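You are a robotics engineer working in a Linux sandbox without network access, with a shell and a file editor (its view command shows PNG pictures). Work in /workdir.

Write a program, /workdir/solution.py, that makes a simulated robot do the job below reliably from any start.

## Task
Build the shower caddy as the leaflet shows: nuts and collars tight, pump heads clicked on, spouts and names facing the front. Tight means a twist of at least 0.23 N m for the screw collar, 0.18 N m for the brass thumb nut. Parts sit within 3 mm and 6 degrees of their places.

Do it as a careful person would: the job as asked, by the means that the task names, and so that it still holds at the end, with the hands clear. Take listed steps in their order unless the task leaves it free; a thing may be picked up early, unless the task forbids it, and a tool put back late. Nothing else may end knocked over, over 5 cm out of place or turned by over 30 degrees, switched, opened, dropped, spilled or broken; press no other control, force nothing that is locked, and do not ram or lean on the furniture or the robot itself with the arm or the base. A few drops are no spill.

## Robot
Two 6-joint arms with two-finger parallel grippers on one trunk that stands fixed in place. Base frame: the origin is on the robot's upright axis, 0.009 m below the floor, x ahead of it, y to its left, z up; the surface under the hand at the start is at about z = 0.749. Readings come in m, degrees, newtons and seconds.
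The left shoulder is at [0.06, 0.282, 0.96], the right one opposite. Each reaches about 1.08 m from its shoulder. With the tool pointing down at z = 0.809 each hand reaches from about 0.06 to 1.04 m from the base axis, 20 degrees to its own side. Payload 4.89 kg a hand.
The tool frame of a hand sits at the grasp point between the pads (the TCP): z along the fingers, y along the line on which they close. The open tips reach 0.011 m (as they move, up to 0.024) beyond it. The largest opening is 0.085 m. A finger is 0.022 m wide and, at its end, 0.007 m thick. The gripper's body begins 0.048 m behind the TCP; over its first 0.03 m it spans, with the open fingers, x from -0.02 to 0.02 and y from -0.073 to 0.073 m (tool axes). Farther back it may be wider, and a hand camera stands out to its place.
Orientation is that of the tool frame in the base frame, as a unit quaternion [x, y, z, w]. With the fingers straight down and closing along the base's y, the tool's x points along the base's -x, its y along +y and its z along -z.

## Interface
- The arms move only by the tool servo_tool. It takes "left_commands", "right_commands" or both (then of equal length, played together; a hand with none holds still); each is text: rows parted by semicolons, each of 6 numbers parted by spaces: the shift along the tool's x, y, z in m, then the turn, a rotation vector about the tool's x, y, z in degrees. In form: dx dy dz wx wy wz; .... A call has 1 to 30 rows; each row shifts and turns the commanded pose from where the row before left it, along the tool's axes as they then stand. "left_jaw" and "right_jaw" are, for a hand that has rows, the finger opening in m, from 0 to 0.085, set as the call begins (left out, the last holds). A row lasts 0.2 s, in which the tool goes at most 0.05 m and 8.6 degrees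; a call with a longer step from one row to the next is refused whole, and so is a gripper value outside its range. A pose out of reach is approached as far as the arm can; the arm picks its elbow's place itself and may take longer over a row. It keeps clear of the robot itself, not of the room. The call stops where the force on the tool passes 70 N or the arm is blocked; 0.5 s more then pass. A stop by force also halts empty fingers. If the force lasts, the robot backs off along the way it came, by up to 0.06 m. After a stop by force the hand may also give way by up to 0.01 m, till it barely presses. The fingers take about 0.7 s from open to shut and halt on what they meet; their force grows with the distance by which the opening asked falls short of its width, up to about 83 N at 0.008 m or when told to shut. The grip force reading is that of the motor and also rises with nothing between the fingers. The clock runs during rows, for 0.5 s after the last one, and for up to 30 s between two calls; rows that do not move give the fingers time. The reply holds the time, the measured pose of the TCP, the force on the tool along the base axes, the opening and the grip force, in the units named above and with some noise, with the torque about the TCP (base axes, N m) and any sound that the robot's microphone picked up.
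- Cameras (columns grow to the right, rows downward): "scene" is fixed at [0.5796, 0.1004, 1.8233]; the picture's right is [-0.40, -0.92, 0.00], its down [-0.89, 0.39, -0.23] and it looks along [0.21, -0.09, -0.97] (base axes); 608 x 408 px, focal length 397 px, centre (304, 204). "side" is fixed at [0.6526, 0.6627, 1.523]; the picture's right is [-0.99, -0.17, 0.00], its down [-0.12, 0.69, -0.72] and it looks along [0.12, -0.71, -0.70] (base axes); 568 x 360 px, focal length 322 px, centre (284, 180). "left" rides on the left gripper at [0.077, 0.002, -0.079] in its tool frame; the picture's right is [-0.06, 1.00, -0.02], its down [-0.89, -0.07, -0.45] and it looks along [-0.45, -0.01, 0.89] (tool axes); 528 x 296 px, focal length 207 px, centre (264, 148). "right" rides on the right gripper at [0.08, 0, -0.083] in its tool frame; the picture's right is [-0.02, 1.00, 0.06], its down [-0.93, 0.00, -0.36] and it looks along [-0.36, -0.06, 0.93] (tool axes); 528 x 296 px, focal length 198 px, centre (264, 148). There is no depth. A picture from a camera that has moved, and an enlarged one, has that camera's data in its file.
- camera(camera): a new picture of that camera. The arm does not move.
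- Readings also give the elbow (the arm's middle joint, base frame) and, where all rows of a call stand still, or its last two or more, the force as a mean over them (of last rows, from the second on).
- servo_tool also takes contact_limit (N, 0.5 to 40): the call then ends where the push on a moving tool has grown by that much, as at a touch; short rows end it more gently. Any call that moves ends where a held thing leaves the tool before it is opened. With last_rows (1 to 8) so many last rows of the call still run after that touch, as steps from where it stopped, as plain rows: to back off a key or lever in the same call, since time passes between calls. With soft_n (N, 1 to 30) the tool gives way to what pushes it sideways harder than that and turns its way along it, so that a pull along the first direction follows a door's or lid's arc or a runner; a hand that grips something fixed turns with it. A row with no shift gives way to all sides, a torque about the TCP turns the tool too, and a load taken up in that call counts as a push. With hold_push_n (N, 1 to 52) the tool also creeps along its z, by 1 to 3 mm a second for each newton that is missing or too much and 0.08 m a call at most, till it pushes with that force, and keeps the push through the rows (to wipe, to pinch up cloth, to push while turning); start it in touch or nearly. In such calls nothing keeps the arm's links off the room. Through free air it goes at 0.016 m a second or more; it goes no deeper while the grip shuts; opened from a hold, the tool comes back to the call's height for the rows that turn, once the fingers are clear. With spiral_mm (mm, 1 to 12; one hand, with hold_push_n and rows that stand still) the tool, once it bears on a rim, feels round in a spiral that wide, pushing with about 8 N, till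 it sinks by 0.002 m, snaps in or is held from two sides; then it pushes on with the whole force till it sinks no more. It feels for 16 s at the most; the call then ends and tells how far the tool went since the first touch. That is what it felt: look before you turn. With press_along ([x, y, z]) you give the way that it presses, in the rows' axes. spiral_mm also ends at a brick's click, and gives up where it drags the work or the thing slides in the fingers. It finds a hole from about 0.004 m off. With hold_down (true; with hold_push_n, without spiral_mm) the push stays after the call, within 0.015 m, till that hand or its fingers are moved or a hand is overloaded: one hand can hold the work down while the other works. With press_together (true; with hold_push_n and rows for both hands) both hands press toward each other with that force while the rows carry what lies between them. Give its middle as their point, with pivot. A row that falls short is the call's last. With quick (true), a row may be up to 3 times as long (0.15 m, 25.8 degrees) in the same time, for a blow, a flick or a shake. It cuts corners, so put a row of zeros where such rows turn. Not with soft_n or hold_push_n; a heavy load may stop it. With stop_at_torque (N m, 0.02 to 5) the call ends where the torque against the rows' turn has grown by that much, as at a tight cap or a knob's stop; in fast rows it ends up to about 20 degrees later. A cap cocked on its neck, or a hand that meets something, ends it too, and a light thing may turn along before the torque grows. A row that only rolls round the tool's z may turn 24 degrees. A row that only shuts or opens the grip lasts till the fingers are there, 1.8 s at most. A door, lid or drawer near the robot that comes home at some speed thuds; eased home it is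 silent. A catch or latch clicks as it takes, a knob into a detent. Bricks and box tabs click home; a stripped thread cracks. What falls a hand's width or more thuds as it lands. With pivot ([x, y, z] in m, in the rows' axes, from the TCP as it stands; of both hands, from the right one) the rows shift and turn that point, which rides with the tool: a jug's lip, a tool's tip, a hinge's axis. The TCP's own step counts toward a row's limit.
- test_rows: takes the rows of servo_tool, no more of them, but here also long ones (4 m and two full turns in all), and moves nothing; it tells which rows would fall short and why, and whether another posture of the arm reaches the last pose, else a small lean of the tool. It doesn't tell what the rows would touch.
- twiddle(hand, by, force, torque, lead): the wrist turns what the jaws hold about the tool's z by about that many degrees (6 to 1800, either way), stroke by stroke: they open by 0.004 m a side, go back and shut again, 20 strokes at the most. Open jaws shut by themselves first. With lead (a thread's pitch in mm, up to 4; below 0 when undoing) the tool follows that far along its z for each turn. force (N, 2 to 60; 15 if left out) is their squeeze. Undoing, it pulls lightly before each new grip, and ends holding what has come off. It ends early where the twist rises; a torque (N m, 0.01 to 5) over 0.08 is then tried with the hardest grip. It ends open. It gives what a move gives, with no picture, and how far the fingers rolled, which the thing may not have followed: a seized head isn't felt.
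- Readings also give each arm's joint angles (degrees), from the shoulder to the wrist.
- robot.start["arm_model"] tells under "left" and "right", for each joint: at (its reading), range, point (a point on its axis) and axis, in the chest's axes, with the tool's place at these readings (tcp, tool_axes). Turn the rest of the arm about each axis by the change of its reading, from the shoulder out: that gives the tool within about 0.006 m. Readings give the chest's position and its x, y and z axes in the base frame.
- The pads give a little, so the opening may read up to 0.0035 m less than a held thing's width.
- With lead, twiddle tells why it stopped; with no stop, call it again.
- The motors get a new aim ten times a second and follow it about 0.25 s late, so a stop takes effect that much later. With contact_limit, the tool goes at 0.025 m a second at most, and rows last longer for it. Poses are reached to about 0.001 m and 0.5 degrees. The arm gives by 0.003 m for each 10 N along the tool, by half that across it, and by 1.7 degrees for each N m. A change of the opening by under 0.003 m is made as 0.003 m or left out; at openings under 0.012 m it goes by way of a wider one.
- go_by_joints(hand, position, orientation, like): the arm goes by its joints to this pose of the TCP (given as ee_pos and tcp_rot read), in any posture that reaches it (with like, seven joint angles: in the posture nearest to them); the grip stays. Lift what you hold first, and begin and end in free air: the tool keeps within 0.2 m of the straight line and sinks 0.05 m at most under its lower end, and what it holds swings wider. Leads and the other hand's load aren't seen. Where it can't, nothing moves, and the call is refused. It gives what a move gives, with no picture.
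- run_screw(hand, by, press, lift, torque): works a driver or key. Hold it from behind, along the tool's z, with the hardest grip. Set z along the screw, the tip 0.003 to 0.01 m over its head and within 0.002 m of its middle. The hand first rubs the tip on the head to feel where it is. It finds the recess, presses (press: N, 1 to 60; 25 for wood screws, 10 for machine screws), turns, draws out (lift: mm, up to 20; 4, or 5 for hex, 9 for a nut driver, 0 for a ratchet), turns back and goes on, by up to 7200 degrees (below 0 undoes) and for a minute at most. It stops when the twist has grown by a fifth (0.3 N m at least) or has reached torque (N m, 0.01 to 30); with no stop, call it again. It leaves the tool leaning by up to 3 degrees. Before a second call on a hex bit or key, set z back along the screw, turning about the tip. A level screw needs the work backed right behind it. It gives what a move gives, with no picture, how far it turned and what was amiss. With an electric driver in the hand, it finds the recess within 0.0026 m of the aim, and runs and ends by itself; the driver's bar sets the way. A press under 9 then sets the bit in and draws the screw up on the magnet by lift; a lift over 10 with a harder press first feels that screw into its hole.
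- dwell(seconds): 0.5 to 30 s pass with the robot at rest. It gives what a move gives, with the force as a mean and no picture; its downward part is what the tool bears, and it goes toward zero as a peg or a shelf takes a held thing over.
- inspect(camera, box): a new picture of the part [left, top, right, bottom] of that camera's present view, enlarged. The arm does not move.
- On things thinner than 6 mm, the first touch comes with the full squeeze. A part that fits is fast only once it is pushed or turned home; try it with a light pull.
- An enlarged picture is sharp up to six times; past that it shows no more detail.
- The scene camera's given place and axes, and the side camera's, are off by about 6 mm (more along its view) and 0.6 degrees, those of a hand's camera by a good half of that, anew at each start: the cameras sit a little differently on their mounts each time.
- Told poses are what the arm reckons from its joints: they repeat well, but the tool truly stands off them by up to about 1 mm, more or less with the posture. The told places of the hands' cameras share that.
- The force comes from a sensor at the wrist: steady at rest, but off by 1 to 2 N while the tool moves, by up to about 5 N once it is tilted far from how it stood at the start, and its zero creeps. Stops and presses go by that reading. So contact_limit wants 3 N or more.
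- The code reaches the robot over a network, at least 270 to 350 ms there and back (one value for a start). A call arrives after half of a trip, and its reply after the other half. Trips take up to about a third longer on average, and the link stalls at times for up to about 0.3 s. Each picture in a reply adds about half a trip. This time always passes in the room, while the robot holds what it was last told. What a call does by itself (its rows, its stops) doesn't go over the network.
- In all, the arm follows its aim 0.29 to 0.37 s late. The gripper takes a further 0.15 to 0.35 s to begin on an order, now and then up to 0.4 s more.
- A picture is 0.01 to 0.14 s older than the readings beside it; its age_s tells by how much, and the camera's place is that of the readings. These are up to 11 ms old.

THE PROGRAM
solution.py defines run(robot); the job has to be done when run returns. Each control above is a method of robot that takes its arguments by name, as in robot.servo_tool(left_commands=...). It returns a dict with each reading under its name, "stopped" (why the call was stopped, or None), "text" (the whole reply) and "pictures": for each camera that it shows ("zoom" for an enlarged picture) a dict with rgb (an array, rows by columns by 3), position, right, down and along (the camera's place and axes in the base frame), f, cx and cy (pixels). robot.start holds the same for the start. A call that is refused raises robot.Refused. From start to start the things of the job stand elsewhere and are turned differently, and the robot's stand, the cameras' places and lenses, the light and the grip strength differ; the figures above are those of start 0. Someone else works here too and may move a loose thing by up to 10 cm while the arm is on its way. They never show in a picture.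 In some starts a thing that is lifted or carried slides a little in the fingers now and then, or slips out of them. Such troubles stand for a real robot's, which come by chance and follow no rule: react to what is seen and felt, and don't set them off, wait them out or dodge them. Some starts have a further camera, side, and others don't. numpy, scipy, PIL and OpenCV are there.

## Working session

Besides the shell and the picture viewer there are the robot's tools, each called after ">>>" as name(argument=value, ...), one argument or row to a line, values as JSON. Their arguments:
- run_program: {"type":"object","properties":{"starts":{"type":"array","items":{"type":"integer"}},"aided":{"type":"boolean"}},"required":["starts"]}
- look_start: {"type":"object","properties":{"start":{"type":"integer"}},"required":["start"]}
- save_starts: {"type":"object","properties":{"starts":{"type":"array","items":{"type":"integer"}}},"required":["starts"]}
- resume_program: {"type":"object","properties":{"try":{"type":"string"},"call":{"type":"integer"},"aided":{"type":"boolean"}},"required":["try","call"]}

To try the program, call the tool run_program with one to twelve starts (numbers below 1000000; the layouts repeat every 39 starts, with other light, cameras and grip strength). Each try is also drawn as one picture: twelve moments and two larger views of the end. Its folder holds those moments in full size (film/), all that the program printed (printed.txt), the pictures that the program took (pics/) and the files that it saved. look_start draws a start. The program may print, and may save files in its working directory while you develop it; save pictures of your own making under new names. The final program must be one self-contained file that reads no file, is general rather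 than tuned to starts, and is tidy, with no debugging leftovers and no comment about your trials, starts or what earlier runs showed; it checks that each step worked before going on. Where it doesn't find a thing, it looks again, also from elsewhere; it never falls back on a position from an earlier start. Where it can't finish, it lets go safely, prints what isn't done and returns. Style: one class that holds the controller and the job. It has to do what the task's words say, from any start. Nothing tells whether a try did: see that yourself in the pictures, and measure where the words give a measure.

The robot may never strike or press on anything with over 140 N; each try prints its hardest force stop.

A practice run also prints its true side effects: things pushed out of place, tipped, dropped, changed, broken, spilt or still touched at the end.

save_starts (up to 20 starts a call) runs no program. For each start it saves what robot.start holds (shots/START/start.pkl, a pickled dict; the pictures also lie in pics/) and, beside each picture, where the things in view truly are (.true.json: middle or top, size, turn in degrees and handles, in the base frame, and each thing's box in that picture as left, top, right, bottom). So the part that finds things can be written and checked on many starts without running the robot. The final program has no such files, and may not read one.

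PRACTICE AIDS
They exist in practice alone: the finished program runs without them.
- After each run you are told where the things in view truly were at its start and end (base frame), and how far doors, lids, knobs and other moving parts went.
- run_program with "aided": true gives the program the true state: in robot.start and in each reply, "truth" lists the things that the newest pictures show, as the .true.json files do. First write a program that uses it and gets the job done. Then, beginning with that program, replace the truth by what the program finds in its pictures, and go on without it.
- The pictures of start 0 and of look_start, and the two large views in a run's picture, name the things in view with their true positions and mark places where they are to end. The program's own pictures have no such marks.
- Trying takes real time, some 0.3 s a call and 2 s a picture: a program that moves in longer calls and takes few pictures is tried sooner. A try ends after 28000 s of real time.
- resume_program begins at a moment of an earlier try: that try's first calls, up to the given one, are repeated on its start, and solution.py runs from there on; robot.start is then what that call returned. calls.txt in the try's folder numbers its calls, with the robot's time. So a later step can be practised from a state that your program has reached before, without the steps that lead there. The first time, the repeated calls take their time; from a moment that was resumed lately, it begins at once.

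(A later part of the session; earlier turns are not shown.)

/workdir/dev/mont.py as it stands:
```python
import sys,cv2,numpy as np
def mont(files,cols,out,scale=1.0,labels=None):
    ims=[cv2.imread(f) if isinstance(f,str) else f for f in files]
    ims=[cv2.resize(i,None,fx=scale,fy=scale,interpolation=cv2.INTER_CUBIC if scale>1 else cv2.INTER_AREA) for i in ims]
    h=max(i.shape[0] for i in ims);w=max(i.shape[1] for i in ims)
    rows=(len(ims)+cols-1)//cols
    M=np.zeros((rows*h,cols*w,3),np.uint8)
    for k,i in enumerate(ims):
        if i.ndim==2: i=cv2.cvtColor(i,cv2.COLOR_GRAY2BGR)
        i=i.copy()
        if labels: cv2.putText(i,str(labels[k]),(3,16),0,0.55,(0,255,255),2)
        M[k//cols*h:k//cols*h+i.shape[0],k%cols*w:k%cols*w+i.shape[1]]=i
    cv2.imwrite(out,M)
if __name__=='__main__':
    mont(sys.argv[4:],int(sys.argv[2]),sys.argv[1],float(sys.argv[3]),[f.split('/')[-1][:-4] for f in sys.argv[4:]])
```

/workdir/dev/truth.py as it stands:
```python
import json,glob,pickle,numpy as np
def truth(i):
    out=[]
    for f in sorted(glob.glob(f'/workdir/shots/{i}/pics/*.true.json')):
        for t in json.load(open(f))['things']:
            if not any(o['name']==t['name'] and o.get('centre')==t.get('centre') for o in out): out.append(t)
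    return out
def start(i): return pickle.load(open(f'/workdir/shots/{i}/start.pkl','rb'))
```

```bash
cd /workdir && cat src/e_look.py dev/ld.py dev/t6.py
```

```text
# ---------------------------------------------------------------- the job

class CaddyBuilder:
    """Finds the kit, brings the base within reach and puts the parts on in the leaflet's order."""

    COLOURS = ("green", "orange", "pink")
    PARK = ((420, 600, 1100), 0, 0)
    LOOKOUTS = (((660, 170, 1080), 0, -8), ((780, 480, 1050), -50, -5), ((520, 520, 1100), -15, 0))

    def __init__(self, robot):
        self.robot = robot
        self.reading = dict(robot.start)
        self.lens = {camera: robot.start["pictures"][camera] for camera in ("scene", *HANDS)}
        self.mount = {hand: inverse(self.tool(hand)) @ camera_pose(self.lens[hand]) for hand in HANDS}
        self.fix = {camera: np.eye(4) for camera in self.lens}
        self.cast = {}
        self.scale = 1.0
        self.table = 740.0
        self.bare = np.zeros(MAP_SIZE, np.uint8)
        self.clutter = None
        self.things = []
        self.held = None

    # ------------------------------------------------------------ readings and pictures

    def tool(self, hand):
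        turn = np.degrees(Rotation.from_quat(self.reading[f"{hand}_tcp_rot"]).as_rotvec())
        return frame(1000 * np.array(self.reading[f"{hand}_ee_pos"]), turn)

    def gap(self, hand):
        return 1000 * self.reading[f"{hand}_finger_gap"]

    def enlarge(self, camera, box):
        return self.robot.inspect(camera=camera, box=[int(edge) for edge in box])["pictures"]["zoom"]

    def develop(self, camera, picture):
        """Makes a view with the camera's true place, the fingers before it and tones relative to the table."""
        view = new_view(camera, picture)
        view.pose = view.told @ self.fix[camera]
        if camera in HANDS:
            view.tool = view.told @ inverse(self.mount[camera])
            view.blockers = [(finger_shape(self.gap(camera)), view.tool)]
        if camera not in self.cast:
            pixels = project(view, np.mgrid[680:1050:8, -450:450:8, :1].reshape(3, -1).T + self.table * Z)
            tones = sample(view.tone, pixels[within(view, pixels)])
            self.cast[camera] = np.median(tones[tones[:, 0] < np.percentile(tones[:, 0], 30) + 0.08], axis=0)
        view.tone -= self.cast[camera]
        table = length(view.tone[::3, ::3, :2]) < 0.06
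        if table.mean() > 0.03:
            view.tone[..., 2] -= np.median(view.tone[::3, ::3, 2][table])
        return view

    def overview(self, camera):
        """All that a camera sees, twice enlarged."""
        high, wide = np.array(self.lens[camera]["rgb"].shape[:2]) // 2
        tiles = [[self.enlarge(camera, (x, y, x + wide, y + high)) for x in (0, wide)] for y in (0, high)]
        whole = np.vstack([np.hstack([tile["rgb"] for tile in row]) for row in tiles])
        return self.develop(camera, dict(tiles[0][0], rgb=whole))

    def close_up(self, hand, points, margin):
        """A hand camera's picture, enlarged as far as it still shows the points with a margin."""
        lens = self.lens[hand]
        local = apply(inverse(self.tool(hand) @ self.mount[hand] @ self.fix[hand]), points)
        depth = np.maximum(local[:, 2:], 40)
        size = np.array(lens["rgb"].shape[1::-1])
        low = np.maximum((lens["f"] * (local[:, :2] - margin) / depth).min(0) + size / 2, 0)
        high = np.minimum((lens["f"] * (local[:, :2] + margin) / depth).max(0) + size / 2, size)
        half = np.floor(size / 2 * np.clip(((high - low) / size).max(), 1 / 6, 1))
        middle = np.clip(np.round((low + high) / 2), half, size - half)
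        return self.develop(hand, self.enlarge(hand, (*(middle - half), *(middle + half))))

    def survey(self, lookouts):
        """Overviews by both hands from the lookouts, after one by the scene camera with the arms clear."""
        views = []
        for station in lookouts:
            self.station_both(*station)
            views += [self.overview(hand) for hand in HANDS]
        self.station_both(*self.PARK)
        return [self.overview("scene")] + views

    # ------------------------------------------------------------ finding things

    def new_thing(self, name, colour=None):
        shape = np.array(SHAPES[name], float) * np.r_[[self.scale] * 8, 1]
        corners = np.vstack(hulls(shape))
        middle = (corners.min(0) + corners.max(0)) / 2 * (1, 1, 0.1 if name == "base" else 1)
        return Record(name=name, kind=KINDS[name], colour=colour or KINDS[name].colour, shape=shape,
                      hulls=hulls(shape), corners=corners, middle=middle, pose=None, seat=None, checked=False,
                      radius=length((corners - middle) * (1, 1, 0.3)).max())

    def resting(self, thing, fallen):
        """The ways in which a thing may rest on the table, with its middle over the origin."""
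        poses = [frame((self.table + level * self.scale) * Z) for level in thing.kind.stands]
        for turn in thing.kind.lies if fallen else ():
            lowest = apply(frame(turn=turn), thing.corners)[:, 2].min()
            poses.append(frame((self.table - lowest) * Z, turn))
        return [moved(pose, -apply(pose, thing.middle) * (1, 1, 0)) for pose in poses]

    def others(self, *but):
        return [thing for thing in self.things if not any(thing is other for other in but)]

    def blobs(self, view, thing):
        """The middle and half extent, in pixels, of each patch of the thing's colour that nothing known explains."""
        known = [outline for other in self.things if other.colour == thing.colour
                 for outline in silhouette(view, other, other.pose)]
        known += [project(view, apply(place, hull)) for shape, place in view.blockers for hull in hulls(shape)]
        explained = cv2.dilate(fill(np.zeros(view.size[::-1], np.uint8), known, 1), np.ones((7, 7)))
        mask = cv2.morphologyEx(shade(view, thing.colour) & (1 - explained), cv2.MORPH_OPEN, np.ones((3, 3)))
        _, _, stats, middles = cv2.connectedComponentsWithStats(mask)
        found = []
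        for (_, _, wide, high, area), pixel in zip(stats[1:], middles[1:]):
            point = sight(view, pixel, (self.table + thing.middle[2]) * Z)
            size = pixel_size(view, point)
            least = 0.15 * np.prod(np.sort(np.ptp(thing.corners, axis=0))[:2])
            if 540 < point[0] < 1170 and abs(point[1]) < 760 and max(least, 40) < area * size ** 2 < 40 * thing.radius ** 2 + 9000:
                found.append((pixel, max(wide, high) / 2 * size))
        return found

    def match(self, view, thing, rest, pixel, reach):
        """The best score and pose of a thing that rests so near a pixel, whichever way it is turned."""
        middle = sight(view, pixel, apply(rest, thing.middle))
        sides = thing.kind.sides * (2 if thing.name == "name" else 1) if rest[2, 2] > 0.9 else 1
        poses = frame(middle * (1, 1, 0)) @ about(Z, np.arange(0, 360 / sides, 10 if sides > 2 else 6)) @ rest
        return sweep(view, thing, poses, np.clip(reach, 15, 200))

    def settle(self, views, thing, pose, reach=6, swing=4, depth=1.0, others=()):
        """Searches the first view near a pose, then fits the thing to all views. Returns support and pose."""
        turns = [0] if thing.kind.sides == ROUND and abs(pose[2, 2]) > 0.9 else np.linspace(-swing, swing, 7)
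        poses = moved(pose, turn=np.outer(turns, Z), pivot=apply(pose, thing.middle))
        _, pose = sweep(views[0], thing, poses, reach, others=[*views[0].blockers, *others])
        tilt = 3 if thing.name in ("name", "pump") else 0.1
        return refine(views, thing, pose, (3, 3, depth, tilt, tilt, 3), others=others)

    def spot(self, views, wanted, fallen=False):
        """Looks for the wanted things, all of one colour, and adds those that it finds to the known ones."""
        wanted = list(wanted)
        for view in views:
            guesses = [(*self.match(view, thing, rest, pixel, reach), thing.name)
                       for thing in {thing.name: thing for thing in wanted}.values()
                       for pixel, reach in self.blobs(view, thing) for rest in self.resting(thing, fallen)]
            guesses.sort(key=lambda guess: -guess[0])
            fits = []
            for score, pose, name in guesses[:2 * len(wanted) + 3]:
                thing = next(thing for thing in wanted if thing.name == name)
                _, pose = self.settle([view], thing, pose)
                clear, pose = refine(views, thing, pose, (3, 3, 1.5, 1, 1, 3), others=self.screens(thing, pose))
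                filled = np.max([coverage(each, thing, pose, thing.colour) for each in views])
                fits.append((clear + 0.3 * score, clear, filled, name, pose))
            for _, clear, filled, name, pose in sorted(fits, key=lambda fit: -fit[0]):
                thing = next((thing for thing in wanted if thing.name == name), None)
                if thing and clear > 0.35 and filled > 0.3 and not self.taken(thing, pose):
                    thing.pose, thing.clear = pose, clear
                    self.things.append(thing)
                    wanted = [other for other in wanted if other is not thing]
            if not wanted:
                return

    def screens(self, thing, pose, near=170):
        """The shapes and poses of what stands near enough to hide the thing."""
        return [(other.shape, other.pose) for other in self.others(thing)
                if length((other.pose - pose)[:2, 3]) < near + other.radius]

    def taken(self, thing, pose):
        """Whether a known thing already fills the place."""
        core = apply(pose, thing.middle + 0.7 * (thing.corners - thing.middle))
        return any(np.mean(distance(other.shape, apply(inverse(other.pose), core)) < 1) > 0.15
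                   for other in self.others(thing) if other.name not in ("rack", "base"))

    def missing(self):
        """New things for all of the kit that is not known, in groups that may be mistaken for each other."""
        groups = [[(name, None, 1)] for name in ("base", "plate", "tray", "rack")]
        groups += [[(name, colour, 1)] for name in ("bottle", "name") for colour in self.COLOURS]
        groups += [[("pump", None, 3)], [("head", None, 3), ("collar", None, 3)], [("nut", None, 2)]]
        groups = [[self.new_thing(name, colour) for name, colour, count in group
                   for _ in range(count - len(self.known(name, colour)))] for group in groups]
        return [group for group in groups if group]

    def known(self, name, colour=None):
        return [thing for thing in self.things if thing.name == name and colour in (None, thing.colour)]

    def aim_at_fingers(self, hand, views):
        """Corrects a hand camera's place so that it sees the pads where they are."""
        pads = pad_edges(self.gap(hand))
        grain = cv2.GaussianBlur(sum(view.grain for view in views), (0, 0), 1.5)
        shifts = np.mgrid[-10:10.1:1, -10:10.1:0.8, -12:12.1:1].reshape(3, -1).T
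        pixels = project(views[0], pads[::3, :3] - shifts[:, None], self.mount[hand])
        normals = edge_pixels(views[0], pads[::3], np.eye(4), self.mount[hand])[1]
        rough = moved(self.mount[hand], shifts[(sample(grain, pixels) * doubled(normals)).sum((1, 2)).argmax()])
        x = adjust([(view, pads) for view in views], lambda x: [(np.eye(4), moved(rough, x[:3], x[3:]))] * len(views),
                   (3, 3, 3, 0.3, 0.3, 0.3), (3, 2, 1.5, 1, 0.7))
        self.fix[hand] = inverse(self.mount[hand]) @ moved(rough, x[:3], x[3:])
        for view in views:
            view.pose = view.told @ self.fix[hand]

    def gauge(self, views):
        """Finds the base and, from where the hands' sight lines to it meet, the kit's size and the table's height."""
        for view in views:
            guesses = []
            for self.scale in (0.94, 1.0, 1.06):
                base = self.new_thing("base")
                for pixel, reach in self.blobs(view, base):
                    score, pose = self.match(view, base, self.resting(base, False)[0], pixel, reach)
                    guesses += [(score, self.scale, base, pose @ about(Z, turn)) for turn in (0, 180)]
            fits = [(*self.settle([view], base, pose, 12, depth=20), scale, base)
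                    for _, scale, base, pose in sorted(guesses, key=lambda guess: -guess[0])[:6]]
            clear, pose, self.scale, base = max(fits, key=lambda fit: fit[0], default=(0, None, 1.0, None))
            if clear > 0.4:
                break
        else:
            raise RuntimeError("the base is not to be seen")
        eye = view.pose[:3, 3]
        stretch = (self.table - eye[2]) / (pose[2, 3] - eye[2])
        self.scale *= stretch
        base, pose = self.new_thing("base"), moved(pose, (pose[:3, 3] - eye) * (stretch - 1))
        fits = [(view.pose[:3, 3], *self.settle([view], base, pose, 35, 2, 20)) for view in views]
        good = sorted(fits[1:], key=lambda fit: -fit[1])[:4]
        system = np.vstack([np.c_[np.eye(3), eye - seen[:3, 3]] for eye, _, seen in good])
        *where, stretch = np.linalg.lstsq(system, np.concatenate([eye for eye, _, _ in good]), rcond=None)[0]
        self.scale, self.table = self.scale * stretch, where[2]
        base = self.new_thing("base")
        base.pose = frame(where, heading(good[0][2]) * Z)
        self.things = [base]
        eye, _, seen = fits[0]
        views[0].pose = moved(views[0].pose, where - (eye + (seen[:3, 3] - eye) * stretch))
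        self.fix["scene"] = inverse(views[0].told) @ views[0].pose

    def calibrate(self, views, things):
        """Fits the cameras' places, the kit's size and the table's height to the pads and to these things."""
        cameras = list(self.fix)
        items = [(view, i, seen_edges(view, thing.shape, thing.pose, view.blockers + self.screens(thing, thing.pose), 6))
                 for view in views for i, thing in enumerate(things)]
        items = [item for item in items if len(item[2]) >= 12]
        items += [(view, None, pad_edges(self.gap(view.camera))) for view in views if view.camera in HANDS]

        def unpack(x):
            fixes = {camera: self.fix[camera] @ frame(part[:3], part[3:])
                     for camera, part in zip(cameras, x[2:20].reshape(3, 6))}
            return fixes, [moved(thing.pose, (dx, dy, x[1]), turn * Z)
                           for thing, (dx, dy, turn) in zip(things, x[20:].reshape(-1, 3))]

        def place(x):
            fixes, poses = unpack(x)
            grow = np.diag([1 + x[0]] * 3 + [1])
            return [(view.tool if i is None else poses[i] @ grow, view.told @ fixes[view.camera]) for view, i, _ in items]

        sigmas = [0.02, 5] + [10] * 3 + [0.6] * 3 + ([2] * 3 + [0.3] * 3) * 2 + [3, 3, 1] * len(things)
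        x = adjust([(view, found) for view, _, found in items], place, sigmas, (3, 2, 1.5, 1, 1))
        self.fix, poses = unpack(x)
        self.scale, self.table = self.scale * (1 + x[0]), self.table + x[1]
        for thing in self.things:
            vars(thing).update(vars(self.new_thing(thing.name, thing.colour)), pose=moved(thing.pose, x[1] * Z))
        for thing, pose in zip(things, poses):
            thing.pose = pose
        for view in views:
            view.pose = view.told @ self.fix[view.camera]

    def first_look(self):
        views = self.survey(self.LOOKOUTS)
        for hand in HANDS:
            self.aim_at_fingers(hand, [view for view in views if view.camera == hand])
        self.gauge(views)
        self.calibrate(views, self.things)
        for name in ("plate", "tray"):
            self.spot(views, [self.new_thing(name)])
        self.calibrate(views, self.things)
        for group in self.missing():
            self.spot(views, group)
        self.calibrate(views, [thing for thing in self.things if thing.name in ("base", "plate", "collar", "nut")])
        return views
import json,glob,sys,re,pickle,time
sys.path.insert(0,'/workdir/dev')
for f in sorted(glob.glob('/workdir/src/*.py')): exec(compile(open(f).read(),f,'exec'))
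from truth import truth,start
from mont import mont
np.set_printoptions(precision=2,suppress=True,linewidth=170)
def pic(f):
    j=json.load(open(f[:-3]+'json')); j['rgb']=cv2.imread(f)[...,::-1].copy(); return j
def stitched(fs):
    p=[pic(f) for f in fs]; a=[q['rgb'] for q in p]
    return dict(p[0],rgb=np.vstack([np.hstack(a[:2]),np.hstack(a[2:])]))
def toolpose(r,h): return frame(1000*np.array(r[h+'_ee_pos']),Rotation.from_quat(r[h+'_tcp_rot']).as_rotvec(degrees=True))
def mount(i,h): s=start(i); return inverse(toolpose(s,h))@camera_pose(s['pictures'][h])
def survey_pics(i):
    fs=sorted(glob.glob(f'/workdir/runs/012_start{i}/pics/*zoom.png'))
    return [(c,stitched(fs[4*k:4*k+4])) for k,c in enumerate(['left','right']*3+['scene'])]
def show(v,sets,k=1.,gam=.42):
    im=cv2.resize((255*v.light[...,::-1]**gam).clip(0,255).astype('u1'),None,fx=k,fy=k,interpolation=cv2.INTER_CUBIC)
    for P,c in zip(sets,itertools.cycle([(0,0,255),(0,255,0),(255,0,255),(0,255,255)])):
        for u in project(v,P):
            if abs(u).max()<3000: cv2.circle(im,tuple(np.round(((u+.5)*k-.5)*16).astype(int)),10,c,-1,cv2.LINE_AA,4)
    return im
from t4 import *
import cProfile,pstats
def offline(i):
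    c=CaddyBuilder(Record(start=start(i))); S=survey_pics(i)
    c.survey=lambda L:[c.develop(*a) for a in S[-1:]+S[:-1]]
    t=time.process_time(); views=c.first_look(); TT,s,z=true_things(i)
    print('start',i,'cpu %.0f s=%.4f (%.4f) z=%.2f (%.1f)'%(time.process_time()-t,c.scale,s,c.table,z),'missing',[(t.name,t.colour) for g in c.missing() for t in g])
    o=[]
    for t in c.things:
        m=[(length(P[:3,3]-t.pose[:3,3]),P) for k,col,sh,P in TT if k==t.name]; d,P=min(m,key=lambda a:a[0],default=(99,None))
        n=360/max(t.kind.sides,2*(t.name=='name'))
        o.append('%s %.2f %s'%(t.name,getattr(t,'clear',0),'%.1f/%.0f'%(d,(heading(t.pose)-heading(P)+n/2)%n-n/2) if d<30 else '-'))
    print('  ','; '.join(o))
    return c,views
if __name__=='__main__':
  for i in map(int,sys.argv[1:]):
    c,views=offline(i)
    cv2.imwrite('view/a.png',np.vstack([cv2.resize(show(v,[apply(t.pose,seen_edges(v,t.shape,t.pose,v.blockers+c.screens(t,t.pose))[:,:3]) for t in c.things],1.5),(1584,888 if v.tool is not None else 1063),interpolation=cv2.INTER_AREA) for v in (views[0],views[2])]))
```

```bash
cd /workdir && cat dev/lib0.py dev/e3lib.py dev/t4.py dev/truth.py; cat dev/e9.py
```

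```text
import numpy as np, time, os, pickle
from scipy.spatial.transform import Rotation as Rot
DOWN=np.array([[-1.,0,0],[0,1,0],[0,0,-1]])
def rz(a): return Rot.from_euler('z',a,degrees=True).as_matrix()
def ry(a): return Rot.from_euler('y',a,degrees=True).as_matrix()
def rx(a): return Rot.from_euler('x',a,degrees=True).as_matrix()
def ori(yaw=0,tilt=0,roll=0): return rz(yaw)@ry(-tilt)@rx(roll)@DOWN
class B:
    def __init__(s,robot):
        s.r=robot; s.last=dict(robot.start); s.n=0; s.dt=0; s.log=open('log.txt','w',buffering=1)
        if 'left_ee_pos' not in s.last: s.call('dwell',seconds=.5)
        s.cmd={h:s.pose(h) for h in ('left','right')}
    def pose(s,h): return np.array(s.last[h+'_ee_pos']),Rot.from_quat(s.last[h+'_tcp_rot']).as_matrix()
    def call(s,name,**k):
        t=time.time(); r=getattr(s.r,name)(**k); s.last.update(r); s.dt=time.time()-t; s.n+=1; return r
    def show(s,h,tag=''):
        L=s.last; p,R=s.pose(h)
        print(tag,'#',s.n,'t',L['time_s'],'r%.1f'%s.dt,h[0],np.round(p,4),np.round(Rot.from_matrix(R@DOWN.T).as_euler('ZYX',degrees=True),2),'F',L[h+'_contact_force'],'T',L[h+'_wrist_torque'],'gap',L[h+'_finger_gap'],L[h+'_gripper_force'],'elb',L[h+'_joint angles'][3],[l.replace('; the commanded pose now lies on the row\'s line, as far along as the tool got','') for l in L['text'].split('\n') if not l.startswith(('left_','right_','chest','time_s','left joints','right joints'))],file=s.log)
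    def rows(s,p0,R0,p,R,v=.04,w=8):
        rv=Rot.from_matrix(R0.T@R).as_rotvec(degrees=True)
        n=max(1,int(np.ceil(max(np.linalg.norm(p-p0)/v,np.linalg.norm(rv)/w))))
        out=[]
        for i in range(n):
            Ri=R0@Rot.from_rotvec(rv*i/n,degrees=True).as_matrix()
            out.append(np.r_[Ri.T@(p-p0)/n,rv/n])
        return out
    def send(s,h,rows,jaw=None,**k):
        for i in range(0,len(rows),30):
            a={h+'_commands':'; '.join(' '.join('%.6f'%x for x in r) for r in rows[i:i+30])}
            if jaw is not None: a[h+'_jaw']=jaw
            r=s.call('servo_tool',**a,**k)
            if r['stopped']: break
        return r
    def go(s,h,p,R=None,v=.04,w=8,jaw=None,still=0,**k):
        p0,R0=s.cmd[h]; p=np.array(p,float); R=R0 if R is None else R
        r=s.send(h,s.rows(p0,R0,p,R,v,w)+[np.zeros(6)]*still,jaw,**k)
        s.cmd[h]=s.pose(h) if r['stopped'] or 'short' in r['text'] or np.linalg.norm(s.pose(h)[0]-p)>.012 else (p,R)
        if r['stopped'] or 'short' in r['text'] or 'sound' in r['text']: s.show(h,'  !')
        return r
    def sync(s,h): s.cmd[h]=s.pose(h)
    def by(s,h,d,**k): return s.go(h,s.cmd[h][0]+d,**k)
    def jaw(s,h,j,n=1): return s.send(h,[np.zeros(6)]*n,j)
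    def cam(s,c):
        r=s.call('camera',camera=c); return r['pictures'][c]
    def zoom(s,c,P,z,pic=None):
        pic=pic or s.cam(c); u,v=proj(pic,P); H,W=pic['rgb'].shape[:2]; w,h=W/z/2,H/z/2
        u=np.clip(u,w,W-w); v=np.clip(v,h,H-h)
        return s.call('inspect',camera=c,box=[int(u-w),int(v-h),int(u+w),int(v+h)])['pictures']['zoom']
def proj(p,P):
    d=np.asarray(P)-p['position']; z=d@p['along']
    return np.stack([p['cx']+p['f']*(d@p['right'])/z,p['cy']+p['f']*(d@p['down'])/z],-1)
def mount(robot,h):
    s=pickle.load(open('/workdir/shots/%s/start.pkl'%os.getcwd().split('start')[-1].split('_')[0],'rb')); p=s['pictures'][h]; R=Rot.from_quat(s[h+'_tcp_rot']).as_matrix()
    return R.T@(p['position']-s[h+'_ee_pos']),R.T@np.array([p['right'],p['down'],p['along']]).T,p
def fake(b,h):
    t,C,p=mount(b.r,h); P,R=b.pose(h); A=R@C
    return dict(p,position=P+R@t,right=A[:,0],down=A[:,1],along=A[:,2])
def lookat(b,h,T,d,yaw,tilt,zs,roll=0,extra=()):
    t,C,p=mount(b.r,h); R=ori(yaw,tilt,roll)
    pos=np.array(T)-R@(C@np.array([0,-.15,1])/1.011)*d-R@t
    b.go(h,pos,R,still=2)
    e=np.linalg.norm(b.pose(h)[0]-pos)
    if e>.003 or b.last['stopped']: print('short',T,yaw,tilt,e,b.last['stopped'])
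    for z in zs: b.zoom(h,T,z,fake(b,h))
    for T,z in extra: b.zoom(h,T,z,fake(b,h))
S=1.0286e-3; Z=.7492
def tip(g): return .0246-(.057-np.sqrt(.057**2-(g/2-.0055)**2))
def W(pose,l): return np.array([pose[0],pose[1],Z])+rz(pose[2])@np.array(l,float)*S
UP=np.array([0,0,1.])
def pick(b,h,P,R,w,op,sq=.004,hi=.98):
    T=P-R[:,2]*tip(w)
    b.go(h,[T[0],T[1],hi],R,jaw=op); b.go(h,T+.02*UP); b.go(h,T,v=.005,contact_limit=8); b.jaw(h,max(0,w-sq)); b.show(h,'grip')
    b.by(h,.01*UP,v=.005,still=3); b.show(h,'lift')
def put(b,h,P,R,w,gap,hi=.98,zoom=None):
    T=P-R[:,2]*tip(w)
    p=b.cmd[h][0].copy(); p[2]=hi; b.go(h,p); b.go(h,[T[0],T[1],hi],R); b.go(h,T+gap*UP,still=2); b.show(h,'over')
    if zoom: b.zoom(h,P-zoom[0]*UP,zoom[1],fake(b,h))
    b.go(h,T-.003*UP,v=.002,contact_limit=5); b.show(h,'down %.1f'%(1000*(b.pose(h)[0]-T)[2]))
    return T
def spiral(b,h,T,f=8):
    if (b.pose(h)[0]-T)[2]>.002:
        R=b.cmd[h][1]
        b.send(h,[np.zeros(6)]*3,hold_push_n=f,spiral_mm=3,press_along=list(-R[2])); b.sync(h); b.show(h,'spiral %s'%np.round(1000*(b.pose(h)[0]-T),1))
def leave(b,h,op,hi=.98):
    b.jaw(h,op); p=b.cmd[h][0].copy(); p[2]=hi; b.go(h,p)
B0=(.89815,-.0506,-103.4); B1=(.855,0,-90)
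from ld import *
KM={'base':'base','tray':'tray','bottle':'bottle','lock':'plate','dip':'pump','collar':'collar','head':'head','name':'name'}
def true_things(i,T=None):
    T=T or truth(i); b=[t for t in T if t['name']=='caddy base'][0]; s=max(b['size'])/.284; z=1000*b['centre'][2]-65*s; out=[]
    for t in T:
        k=[v for a,v in KM.items() if a in t['name']][0]; sh=np.array(SHAPES[k],float); sh[:,:8]*=s
        P=frame(1000*np.array(t['centre']),[0,0,t['yaw']])@frame([0,16*s*(k=='head'),-sh[:,5].max()/2]); out.append((k,t['name'].split()[0],sh,P))
    return out,s,z
def tones(rgb):
    L=np.log(cv2.GaussianBlur(rgb.astype('f4'),(0,0),.8)+4)
    return np.dstack([L[...,0]-L[...,2],L[...,1]-(L[...,0]+L[...,2])/2,L.mean(2)])
if __name__=='__main__':
    data={}; tabs=[]
    jobs=[(i,'scene',start(i)['pictures']['scene']) for i in range(40)]+[(i,c,p) for i in range(1,7) for c,p in survey_pics(i)]
    for i,c,p in jobs:
        v=new_view(c,p); TT,s,z=true_things(i); F=tones(p['rgb'])
        g=np.stack(np.meshgrid(np.arange(680,1050,8),np.arange(-450,450,8),z),-1).reshape(-1,3); u=project(v,g); u=u[within(v,u)]
        f=sample(F,u); ref=np.median(f[f[:,0]<np.median(f[:,0])+.05],0); tabs.append(ref); data.setdefault('table',[]).append((f-ref)[f[:,0]<ref[0]+.25][::12])
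        for k,col,sh,P in TT:
            if k in('pump','name') and c=='scene': continue
            E=seen_edges(v,sh,P,spacing=2)
            if len(E)<15: continue
            px,n=edge_pixels(v,E,P); D=doubled(n); S=np.stack(np.meshgrid(*[np.arange(-10,11)]*2),-1).reshape(-1,1,2)
            sc=(sample(v.grain,px+S)*D).sum(-1).mean(-1)
            if sc.max()<.42: continue
            m=fill(np.zeros(F.shape[:2],'u1'),[project(v,apply(P,h))+S[sc.argmax()] for h in hulls(sh)],1); m=cv2.erode(m,np.ones((3,3)))
            f=F[m>0]-ref
            if len(f): data.setdefault(col if k in('bottle','name') else k,[]).append(f[np.random.randint(len(f),size=60)])
    tabs=np.array(tabs); print('table',tabs.min(0),np.median(tabs,0),tabs.max(0))
    cols=dict(table=(255,100,0),base=(160,160,160),tray=(255,255,255),plate=(200,200,120),pump=(200,255,255),collar=(0,0,255),head=(0,0,170),green=(0,200,0),orange=(0,140,255),pink=(255,100,255))
    im=np.zeros((900,1600,3),'u1')
    for k,d in data.items():
        d=np.vstack(d); print(k,np.percentile(d,[3,50,97],axis=0).T.round(2).tolist())
        for f in d[np.random.randint(len(d),size=3000)]:
            for y in (250-f[1]*250,720-f[2]*100): cv2.circle(im,(int(200+f[0]*350),int(y)),0,cols[k],1)
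    for x in range(4): cv2.line(im,(200+350*x,0),(200+350*x,900),(60,60,60))
    for y in (0,125,250,375,620,720,820): cv2.line(im,(0,y),(1600,y),(60,60,60))
    cv2.imwrite('view/a.png',im)
import json,glob,pickle,numpy as np
def truth(i):
    out=[]
    for f in sorted(glob.glob(f'/workdir/shots/{i}/pics/*.true.json')):
        for t in json.load(open(f))['things']:
            if not any(o['name']==t['name'] and o.get('centre')==t.get('centre') for o in out): out.append(t)
    return out
def start(i): return pickle.load(open(f'/workdir/shots/{i}/start.pkl','rb'))
def run(robot):
    b=B(robot); t0=time.time()
    def both(p,yaw,tilt):
        rows={}
        for h,k in (('left',1),('right',-1)):
            P=np.array(p)*[1,k,1]; R=ori(k*yaw,tilt); p0,R0=b.cmd[h]
            rv=Rot.from_matrix(R0.T@R).as_rotvec(degrees=True); rows[h]=(p0,R0,P,R,rv); b.cmd[h]=(P,R)
        n=max(int(np.ceil(max(np.linalg.norm(P-p0)/.045,np.linalg.norm(rv)/8))) for p0,R0,P,R,rv in rows.values())
        a={}
        for h,(p0,R0,P,R,rv) in rows.items():
            rr=[np.r_[(R0@Rot.from_rotvec(rv*i/n,degrees=True).as_matrix()).T@(P-p0)/n,rv/n] for i in range(n)]+[np.zeros(6)]*2
            a[h+'_commands']='; '.join(' '.join('%.6f'%x for x in r) for r in rr)
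        b.call('servo_tool',**a); b.show('left'); b.show('right')
    def tiles(c,W,H):
        for i in range(2):
            for j in range(2): b.call('inspect',camera=c,box=[j*W//2,i*H//2,(j+1)*W//2,(i+1)*H//2])
    for p,yaw,tilt in (([.66,.17,1.08],0,-8),([.78,.48,1.05],-50,-5),([.52,.52,1.1],-15,0)):
        both(p,yaw,tilt)
        for h in ('left','right'):
            H,W=robot.start['pictures'][h]['rgb'].shape[:2]; tiles(h,W,H)
    both([.42,.6,1.1],0,0)
    H,W=robot.start['pictures']['scene']['rgb'].shape[:2]; b.cam('scene'); tiles('scene',W,H)
    print(t0%10000,time.time()-t0)
```

View /workdir/view/a.png

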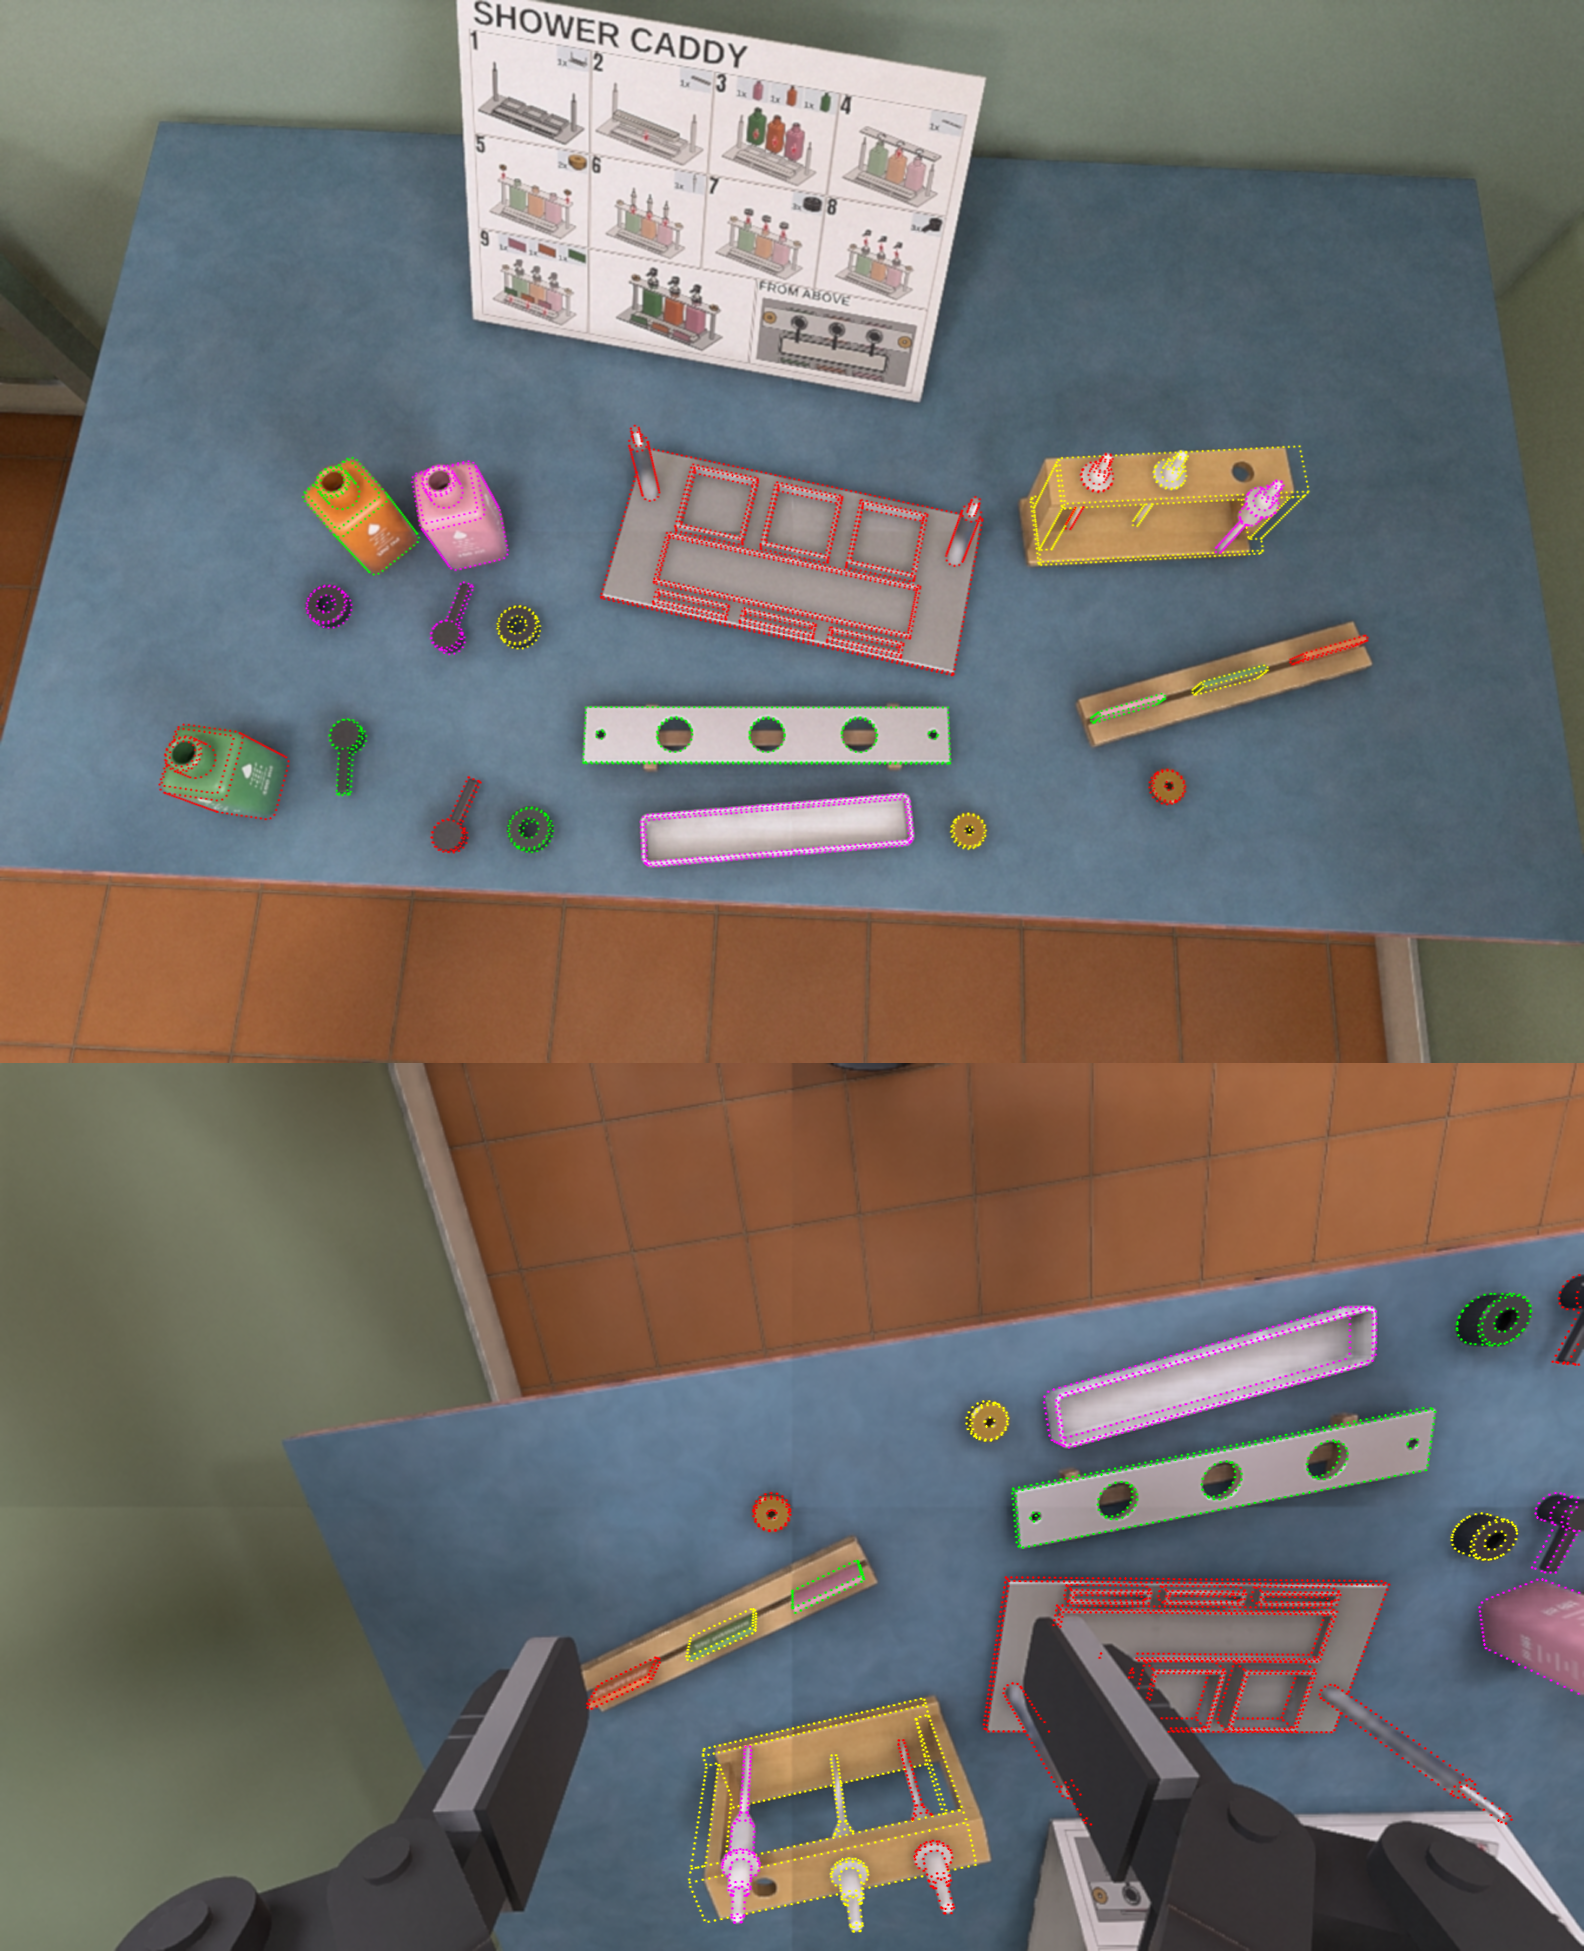

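```bash
cd /workdir && cat dev/e7.py dev/e8.py | cut -c1-260; sed -n 1,40p dev/e6.py | cut -c1-260; tail -n 12 runs/011_start0/log.txt | cut -c1-330
```

```text
def run(robot):
    b=B(robot); h='left'; Z6=[np.zeros(6)]
    def tr(h,z=5):
        b.zoom(h,b.pose(h)[0]-.015*UP,z,fake(b,h)); print('   ',[(t['name'],t['centre'],t['yaw'],t['tilt']) for t in b.last['truth'] if any(k in t['name'] for k in('nut','head','pump','collar'))],file=b.log)
    b.jaw(h,.018,2); b.show(h,'grip'); tr(h)
    for i in range(9):
        b.by(h,-.002*UP,still=2); b.show(h,'push')
        if b.last[h+'_contact_force'][2]>30: break
    tr(h)
    for i in range(9):
        b.by(h,.003*UP,still=2); b.show(h,'pull')
        if b.last[h+'_contact_force'][2]<-3: break
    tr(h)
    b.sync(h); p,R=b.cmd[h]; c=R[:,2]*.024; b.go(h,p+c-rz(-10)@c,rz(-10)@R,w=3,still=2,stop_at_torque=.2); b.show(h,'turn'); tr(h)
    b.jaw(h,.04); b.by(h,[-.02,0,.03]); tr(h,3); b.go(h,[.6,.3,1.0])
    h='right'
    def turn(a,step,w,still=0,**k):
        p,R=b.cmd[h]; n=int(np.ceil(abs(a)/step)); c=R[:,2]*tip(w)
        r=b.send(h,[np.r_[0,0,0,R.T@UP*a/n]]*n+Z6*still,pivot=list(R.T@c),**k)
        if r['stopped']: b.sync(h)
        else: b.cmd[h]=(p+c-rz(a)@c,rz(a)@R)
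        b.show(h,'turn %d'%a)
    P=W(B1,[126,28,119]); P[0]-=.0008; P[1]+=.0005; R=ori(40,15)
    b.go(h,[.7,-.2,1.0]); b.go(h,P-R[:,2]*.07,R,jaw=.036); b.go(h,P-R[:,2]*tip(25*S)); b.show(h,'free'); tr(h); b.jaw(h,.019,3); b.show(h,'nut')
    for i in range(3): turn(-6,1,25*S); tr(h)
    for i in range(7): turn(6,1,25*S); tr(h)
    for i in range(4): turn(-25,1,25*S,stop_at_torque=.25); tr(h)
def run(robot):
    b=B(robot); h='left'; Z6=[np.zeros(6)]
    def tr(h,z=5):
        b.zoom(h,b.pose(h)[0]-.015*UP,z,fake(b,h)); print('   ',[(t['name'],t['centre'],t['yaw'],t['tilt']) for t in b.last['truth'] if abs(t['centre'][0]-.875)<.02 and abs(t['centre'][1]+.072)<.02],file=b.log)
    b.jaw(h,.0,2); b.show(h,'grip'); tr(h)
    for i in range(16):
        b.by(h,-.004*UP,v=.002,still=2); b.show(h,'push')
        if i%2: tr(h)
        if b.last[h+'_contact_force'][2]>42: break
    tr(h)
    for i in range(16):
        b.by(h,.005*UP,v=.003,still=2); b.show(h,'pull')
        if b.last[h+'_contact_force'][2]<1: break
    tr(h)
    b.jaw(h,.04); b.by(h,[-.02,0,.03]); tr(h,3)
def run(robot):
    b=B(robot); h='right'; Z6=[np.zeros(6)]
    def tq(tag,n=2):
        o=[b.last[h+'_wrist_torque']]
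        for i in range(n-1): o.append(b.call('dwell',seconds=.5)[h+'_wrist_torque'])
        p,R=b.pose(h)
        print(tag,'yaw %.1f'%Rot.from_matrix(R@DOWN.T).as_euler('ZYX',degrees=True)[0],'z',p[2],b.last[h+'_contact_force'],o,b.last[h+'_gripper_force'],file=b.log)
    def turn(a,step,w,**k):
        p,R=b.cmd[h]; n=int(np.ceil(abs(a)/step)); c=R[:,2]*tip(w)
        r=b.send(h,[np.r_[0,0,0,R.T@UP*a/n]]*n+Z6*2,pivot=list(R.T@c),**k)
        if r['stopped']: b.sync(h)
        else: b.cmd[h]=(p+c-rz(a)@c,rz(a)@R)
        if r['stopped'] or 'heard' in r['text']: b.show(h,'turn')
        return r
    for i in range(14):
        turn(-3,1.5,31*S); tq('c')
        if b.last[h+'_wrist_torque'][2]>.42: break
    b.zoom(h,b.pose(h)[0]-.02*UP,3,fake(b,h))
    b.jaw(h,.042); tq('open'); b.by(h,.05*UP)
    P=W(B1,[126,28,118]); P[0]-=.0005; P[1]+=.0005
    b.go(h,P+.07*UP,ori(60),jaw=.036); b.go(h,P+tip(25*S)*UP); tq('free'); b.jaw(h,.019,3); tq('nut')
    for i in range(16):
        turn(-4,2,25*S); tq('n',3)
        if b.last[h+'_wrist_torque'][2]>.5: break
    b.zoom(h,b.pose(h)[0]-.02*UP,3,fake(b,h))
    b.jaw(h,.036); tq('open'); b.by(h,.06*UP)
    pick(b,h,np.array([.738,-.358,Z+21*S]),ori(18.7,18),52*S,.066,hi=.96)
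    b.by(h,.02*UP); b.zoom(h,b.pose(h)[0]-.02*UP,2.5,fake(b,h))
    T=put(b,h,W(B1,[70,-58.1,21]),ori(0,18),52*S,.014,hi=.86,zoom=(0,2.5)); b.zoom(h,b.pose(h)[0]-.02*UP,2.5,fake(b,h)); spiral(b,h,T); leave(b,h,.06,.86)
    b.go(h,[.6,-.3,1.0])
    h='left'
    pick(b,h,np.array([.6755,.2336,Z+6*S]),ori(2,15),24*S,.04,hi=.96)
    b.zoom(h,b.pose(h)[0]-.02*UP,3,fake(b,h))
    P=W(B1,[70,28,166+6-10]); P[1]+=.001
    T=put(b,h,P,ori(0,15),24*S,.016,hi=.975,zoom=(0,3)); b.zoom(h,b.pose(h)[0]-.02*UP,3,fake(b,h))
    b.call('dwell',seconds=.5); b.show(h,'end')
    [('dip tube pump', [0.884, -0.073, 0.832], -117.0, 0), ('pink caddy bottle', [0.884, -0.072, 0.812], -90.0, 0), ('screw collar', [0.884, -0.072, 0.873], -19.0, 0), ('pump head', [0.867, -0.073, 0.903], -91.0, 3)]
pull # 23 t 695.1 r5.4 l [ 0.8785 -0.0719  0.923 ] [  0.53 -16.79  -0.43] F [1.0, 2.2, 37.0] T [0.04, 0.09, -0.01] gap 0.0243 69.9 elb 17.7 []
pull # 24 t 697.0 r4.8 l [ 0.8785 -0.0719  0.9238] [  0.52 -16.55  -0.42] F [1.9, 2.3, 30.0] T [-0.06, 0.1, -0.04] gap 0.0243 70.2 elb 16.9 []
pull # 25 t 698.8 r4.5 l [ 0.8786 -0.0719  0.925 ] [  0.51 -16.32  -0.3 ] F [2.5, 1.7, 25.1] T [-0.1, 0.05, -0.06] gap 0.0243 70.3 elb 16.1 []
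pull # 26 t 700.6 r4.4 l [ 0.8786 -0.0717  0.9263] [  0.39 -16.1   -0.29] F [2.1, 0.7, 20.5] T [-0.04, 0.13, -0.04] gap 0.0243 70.4 elb 14.8 []
pull # 27 t 702.4 r4.5 l [ 0.8788 -0.0717  0.928 ] [  0.37 -15.87  -0.17] F [3.0, 0.2, 14.6] T [-0.02, 0.11, -0.03] gap 0.0243 70.6 elb 13.8 []
pull # 28 t 704.2 r4.0 l [ 0.8789 -0.0717  0.9302] [  0.37 -15.74  -0.17] F [2.3, 0.2, 10.4] T [-0.05, 0.15, -0.03] gap 0.0243 70.0 elb 11.8 []
pull # 29 t 706.0 r3.9 l [ 0.8789 -0.0716  0.9322] [  0.35 -15.51  -0.05] F [1.9, 1.3, 7.4] T [-0.13, 0.13, -0.06] gap 0.0243 69.4 elb 10.4 []
pull # 30 t 707.8 r3.8 l [ 0.8788 -0.0715  0.935 ] [  0.25 -15.4   -0.15] F [1.9, 0.1, 3.2] T [-0.06, 0.19, -0.05] gap 0.0243 69.5 elb 8.2 []
pull # 31 t 709.5 r3.6 l [ 0.8789 -0.0715  0.9381] [  0.34 -15.17   0.07] F [1.7, 0.4, -0.3] T [-0.07, 0.15, -0.04] gap 0.0243 70.0 elb 5.6 []
    [('dip tube pump', [0.884, -0.072, 0.847], -117.0, 0), ('pink caddy bottle', [0.883, -0.072, 0.819], -90.0, 0), ('screw collar', [0.883, -0.072, 0.881], -19.0, 0), ('pump head', [0.867, -0.072, 0.919], -91.0, 1)]
    [('dip tube pump', [0.884, -0.072, 0.848], -117.0, 0), ('pink caddy bottle', [0.883, -0.072, 0.82], -90.0, 0), ('screw collar', [0.883, -0.072, 0.882], -19.0, 0), ('pump head', [0.867, -0.072, 0.92], -91.0, 1)]
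```

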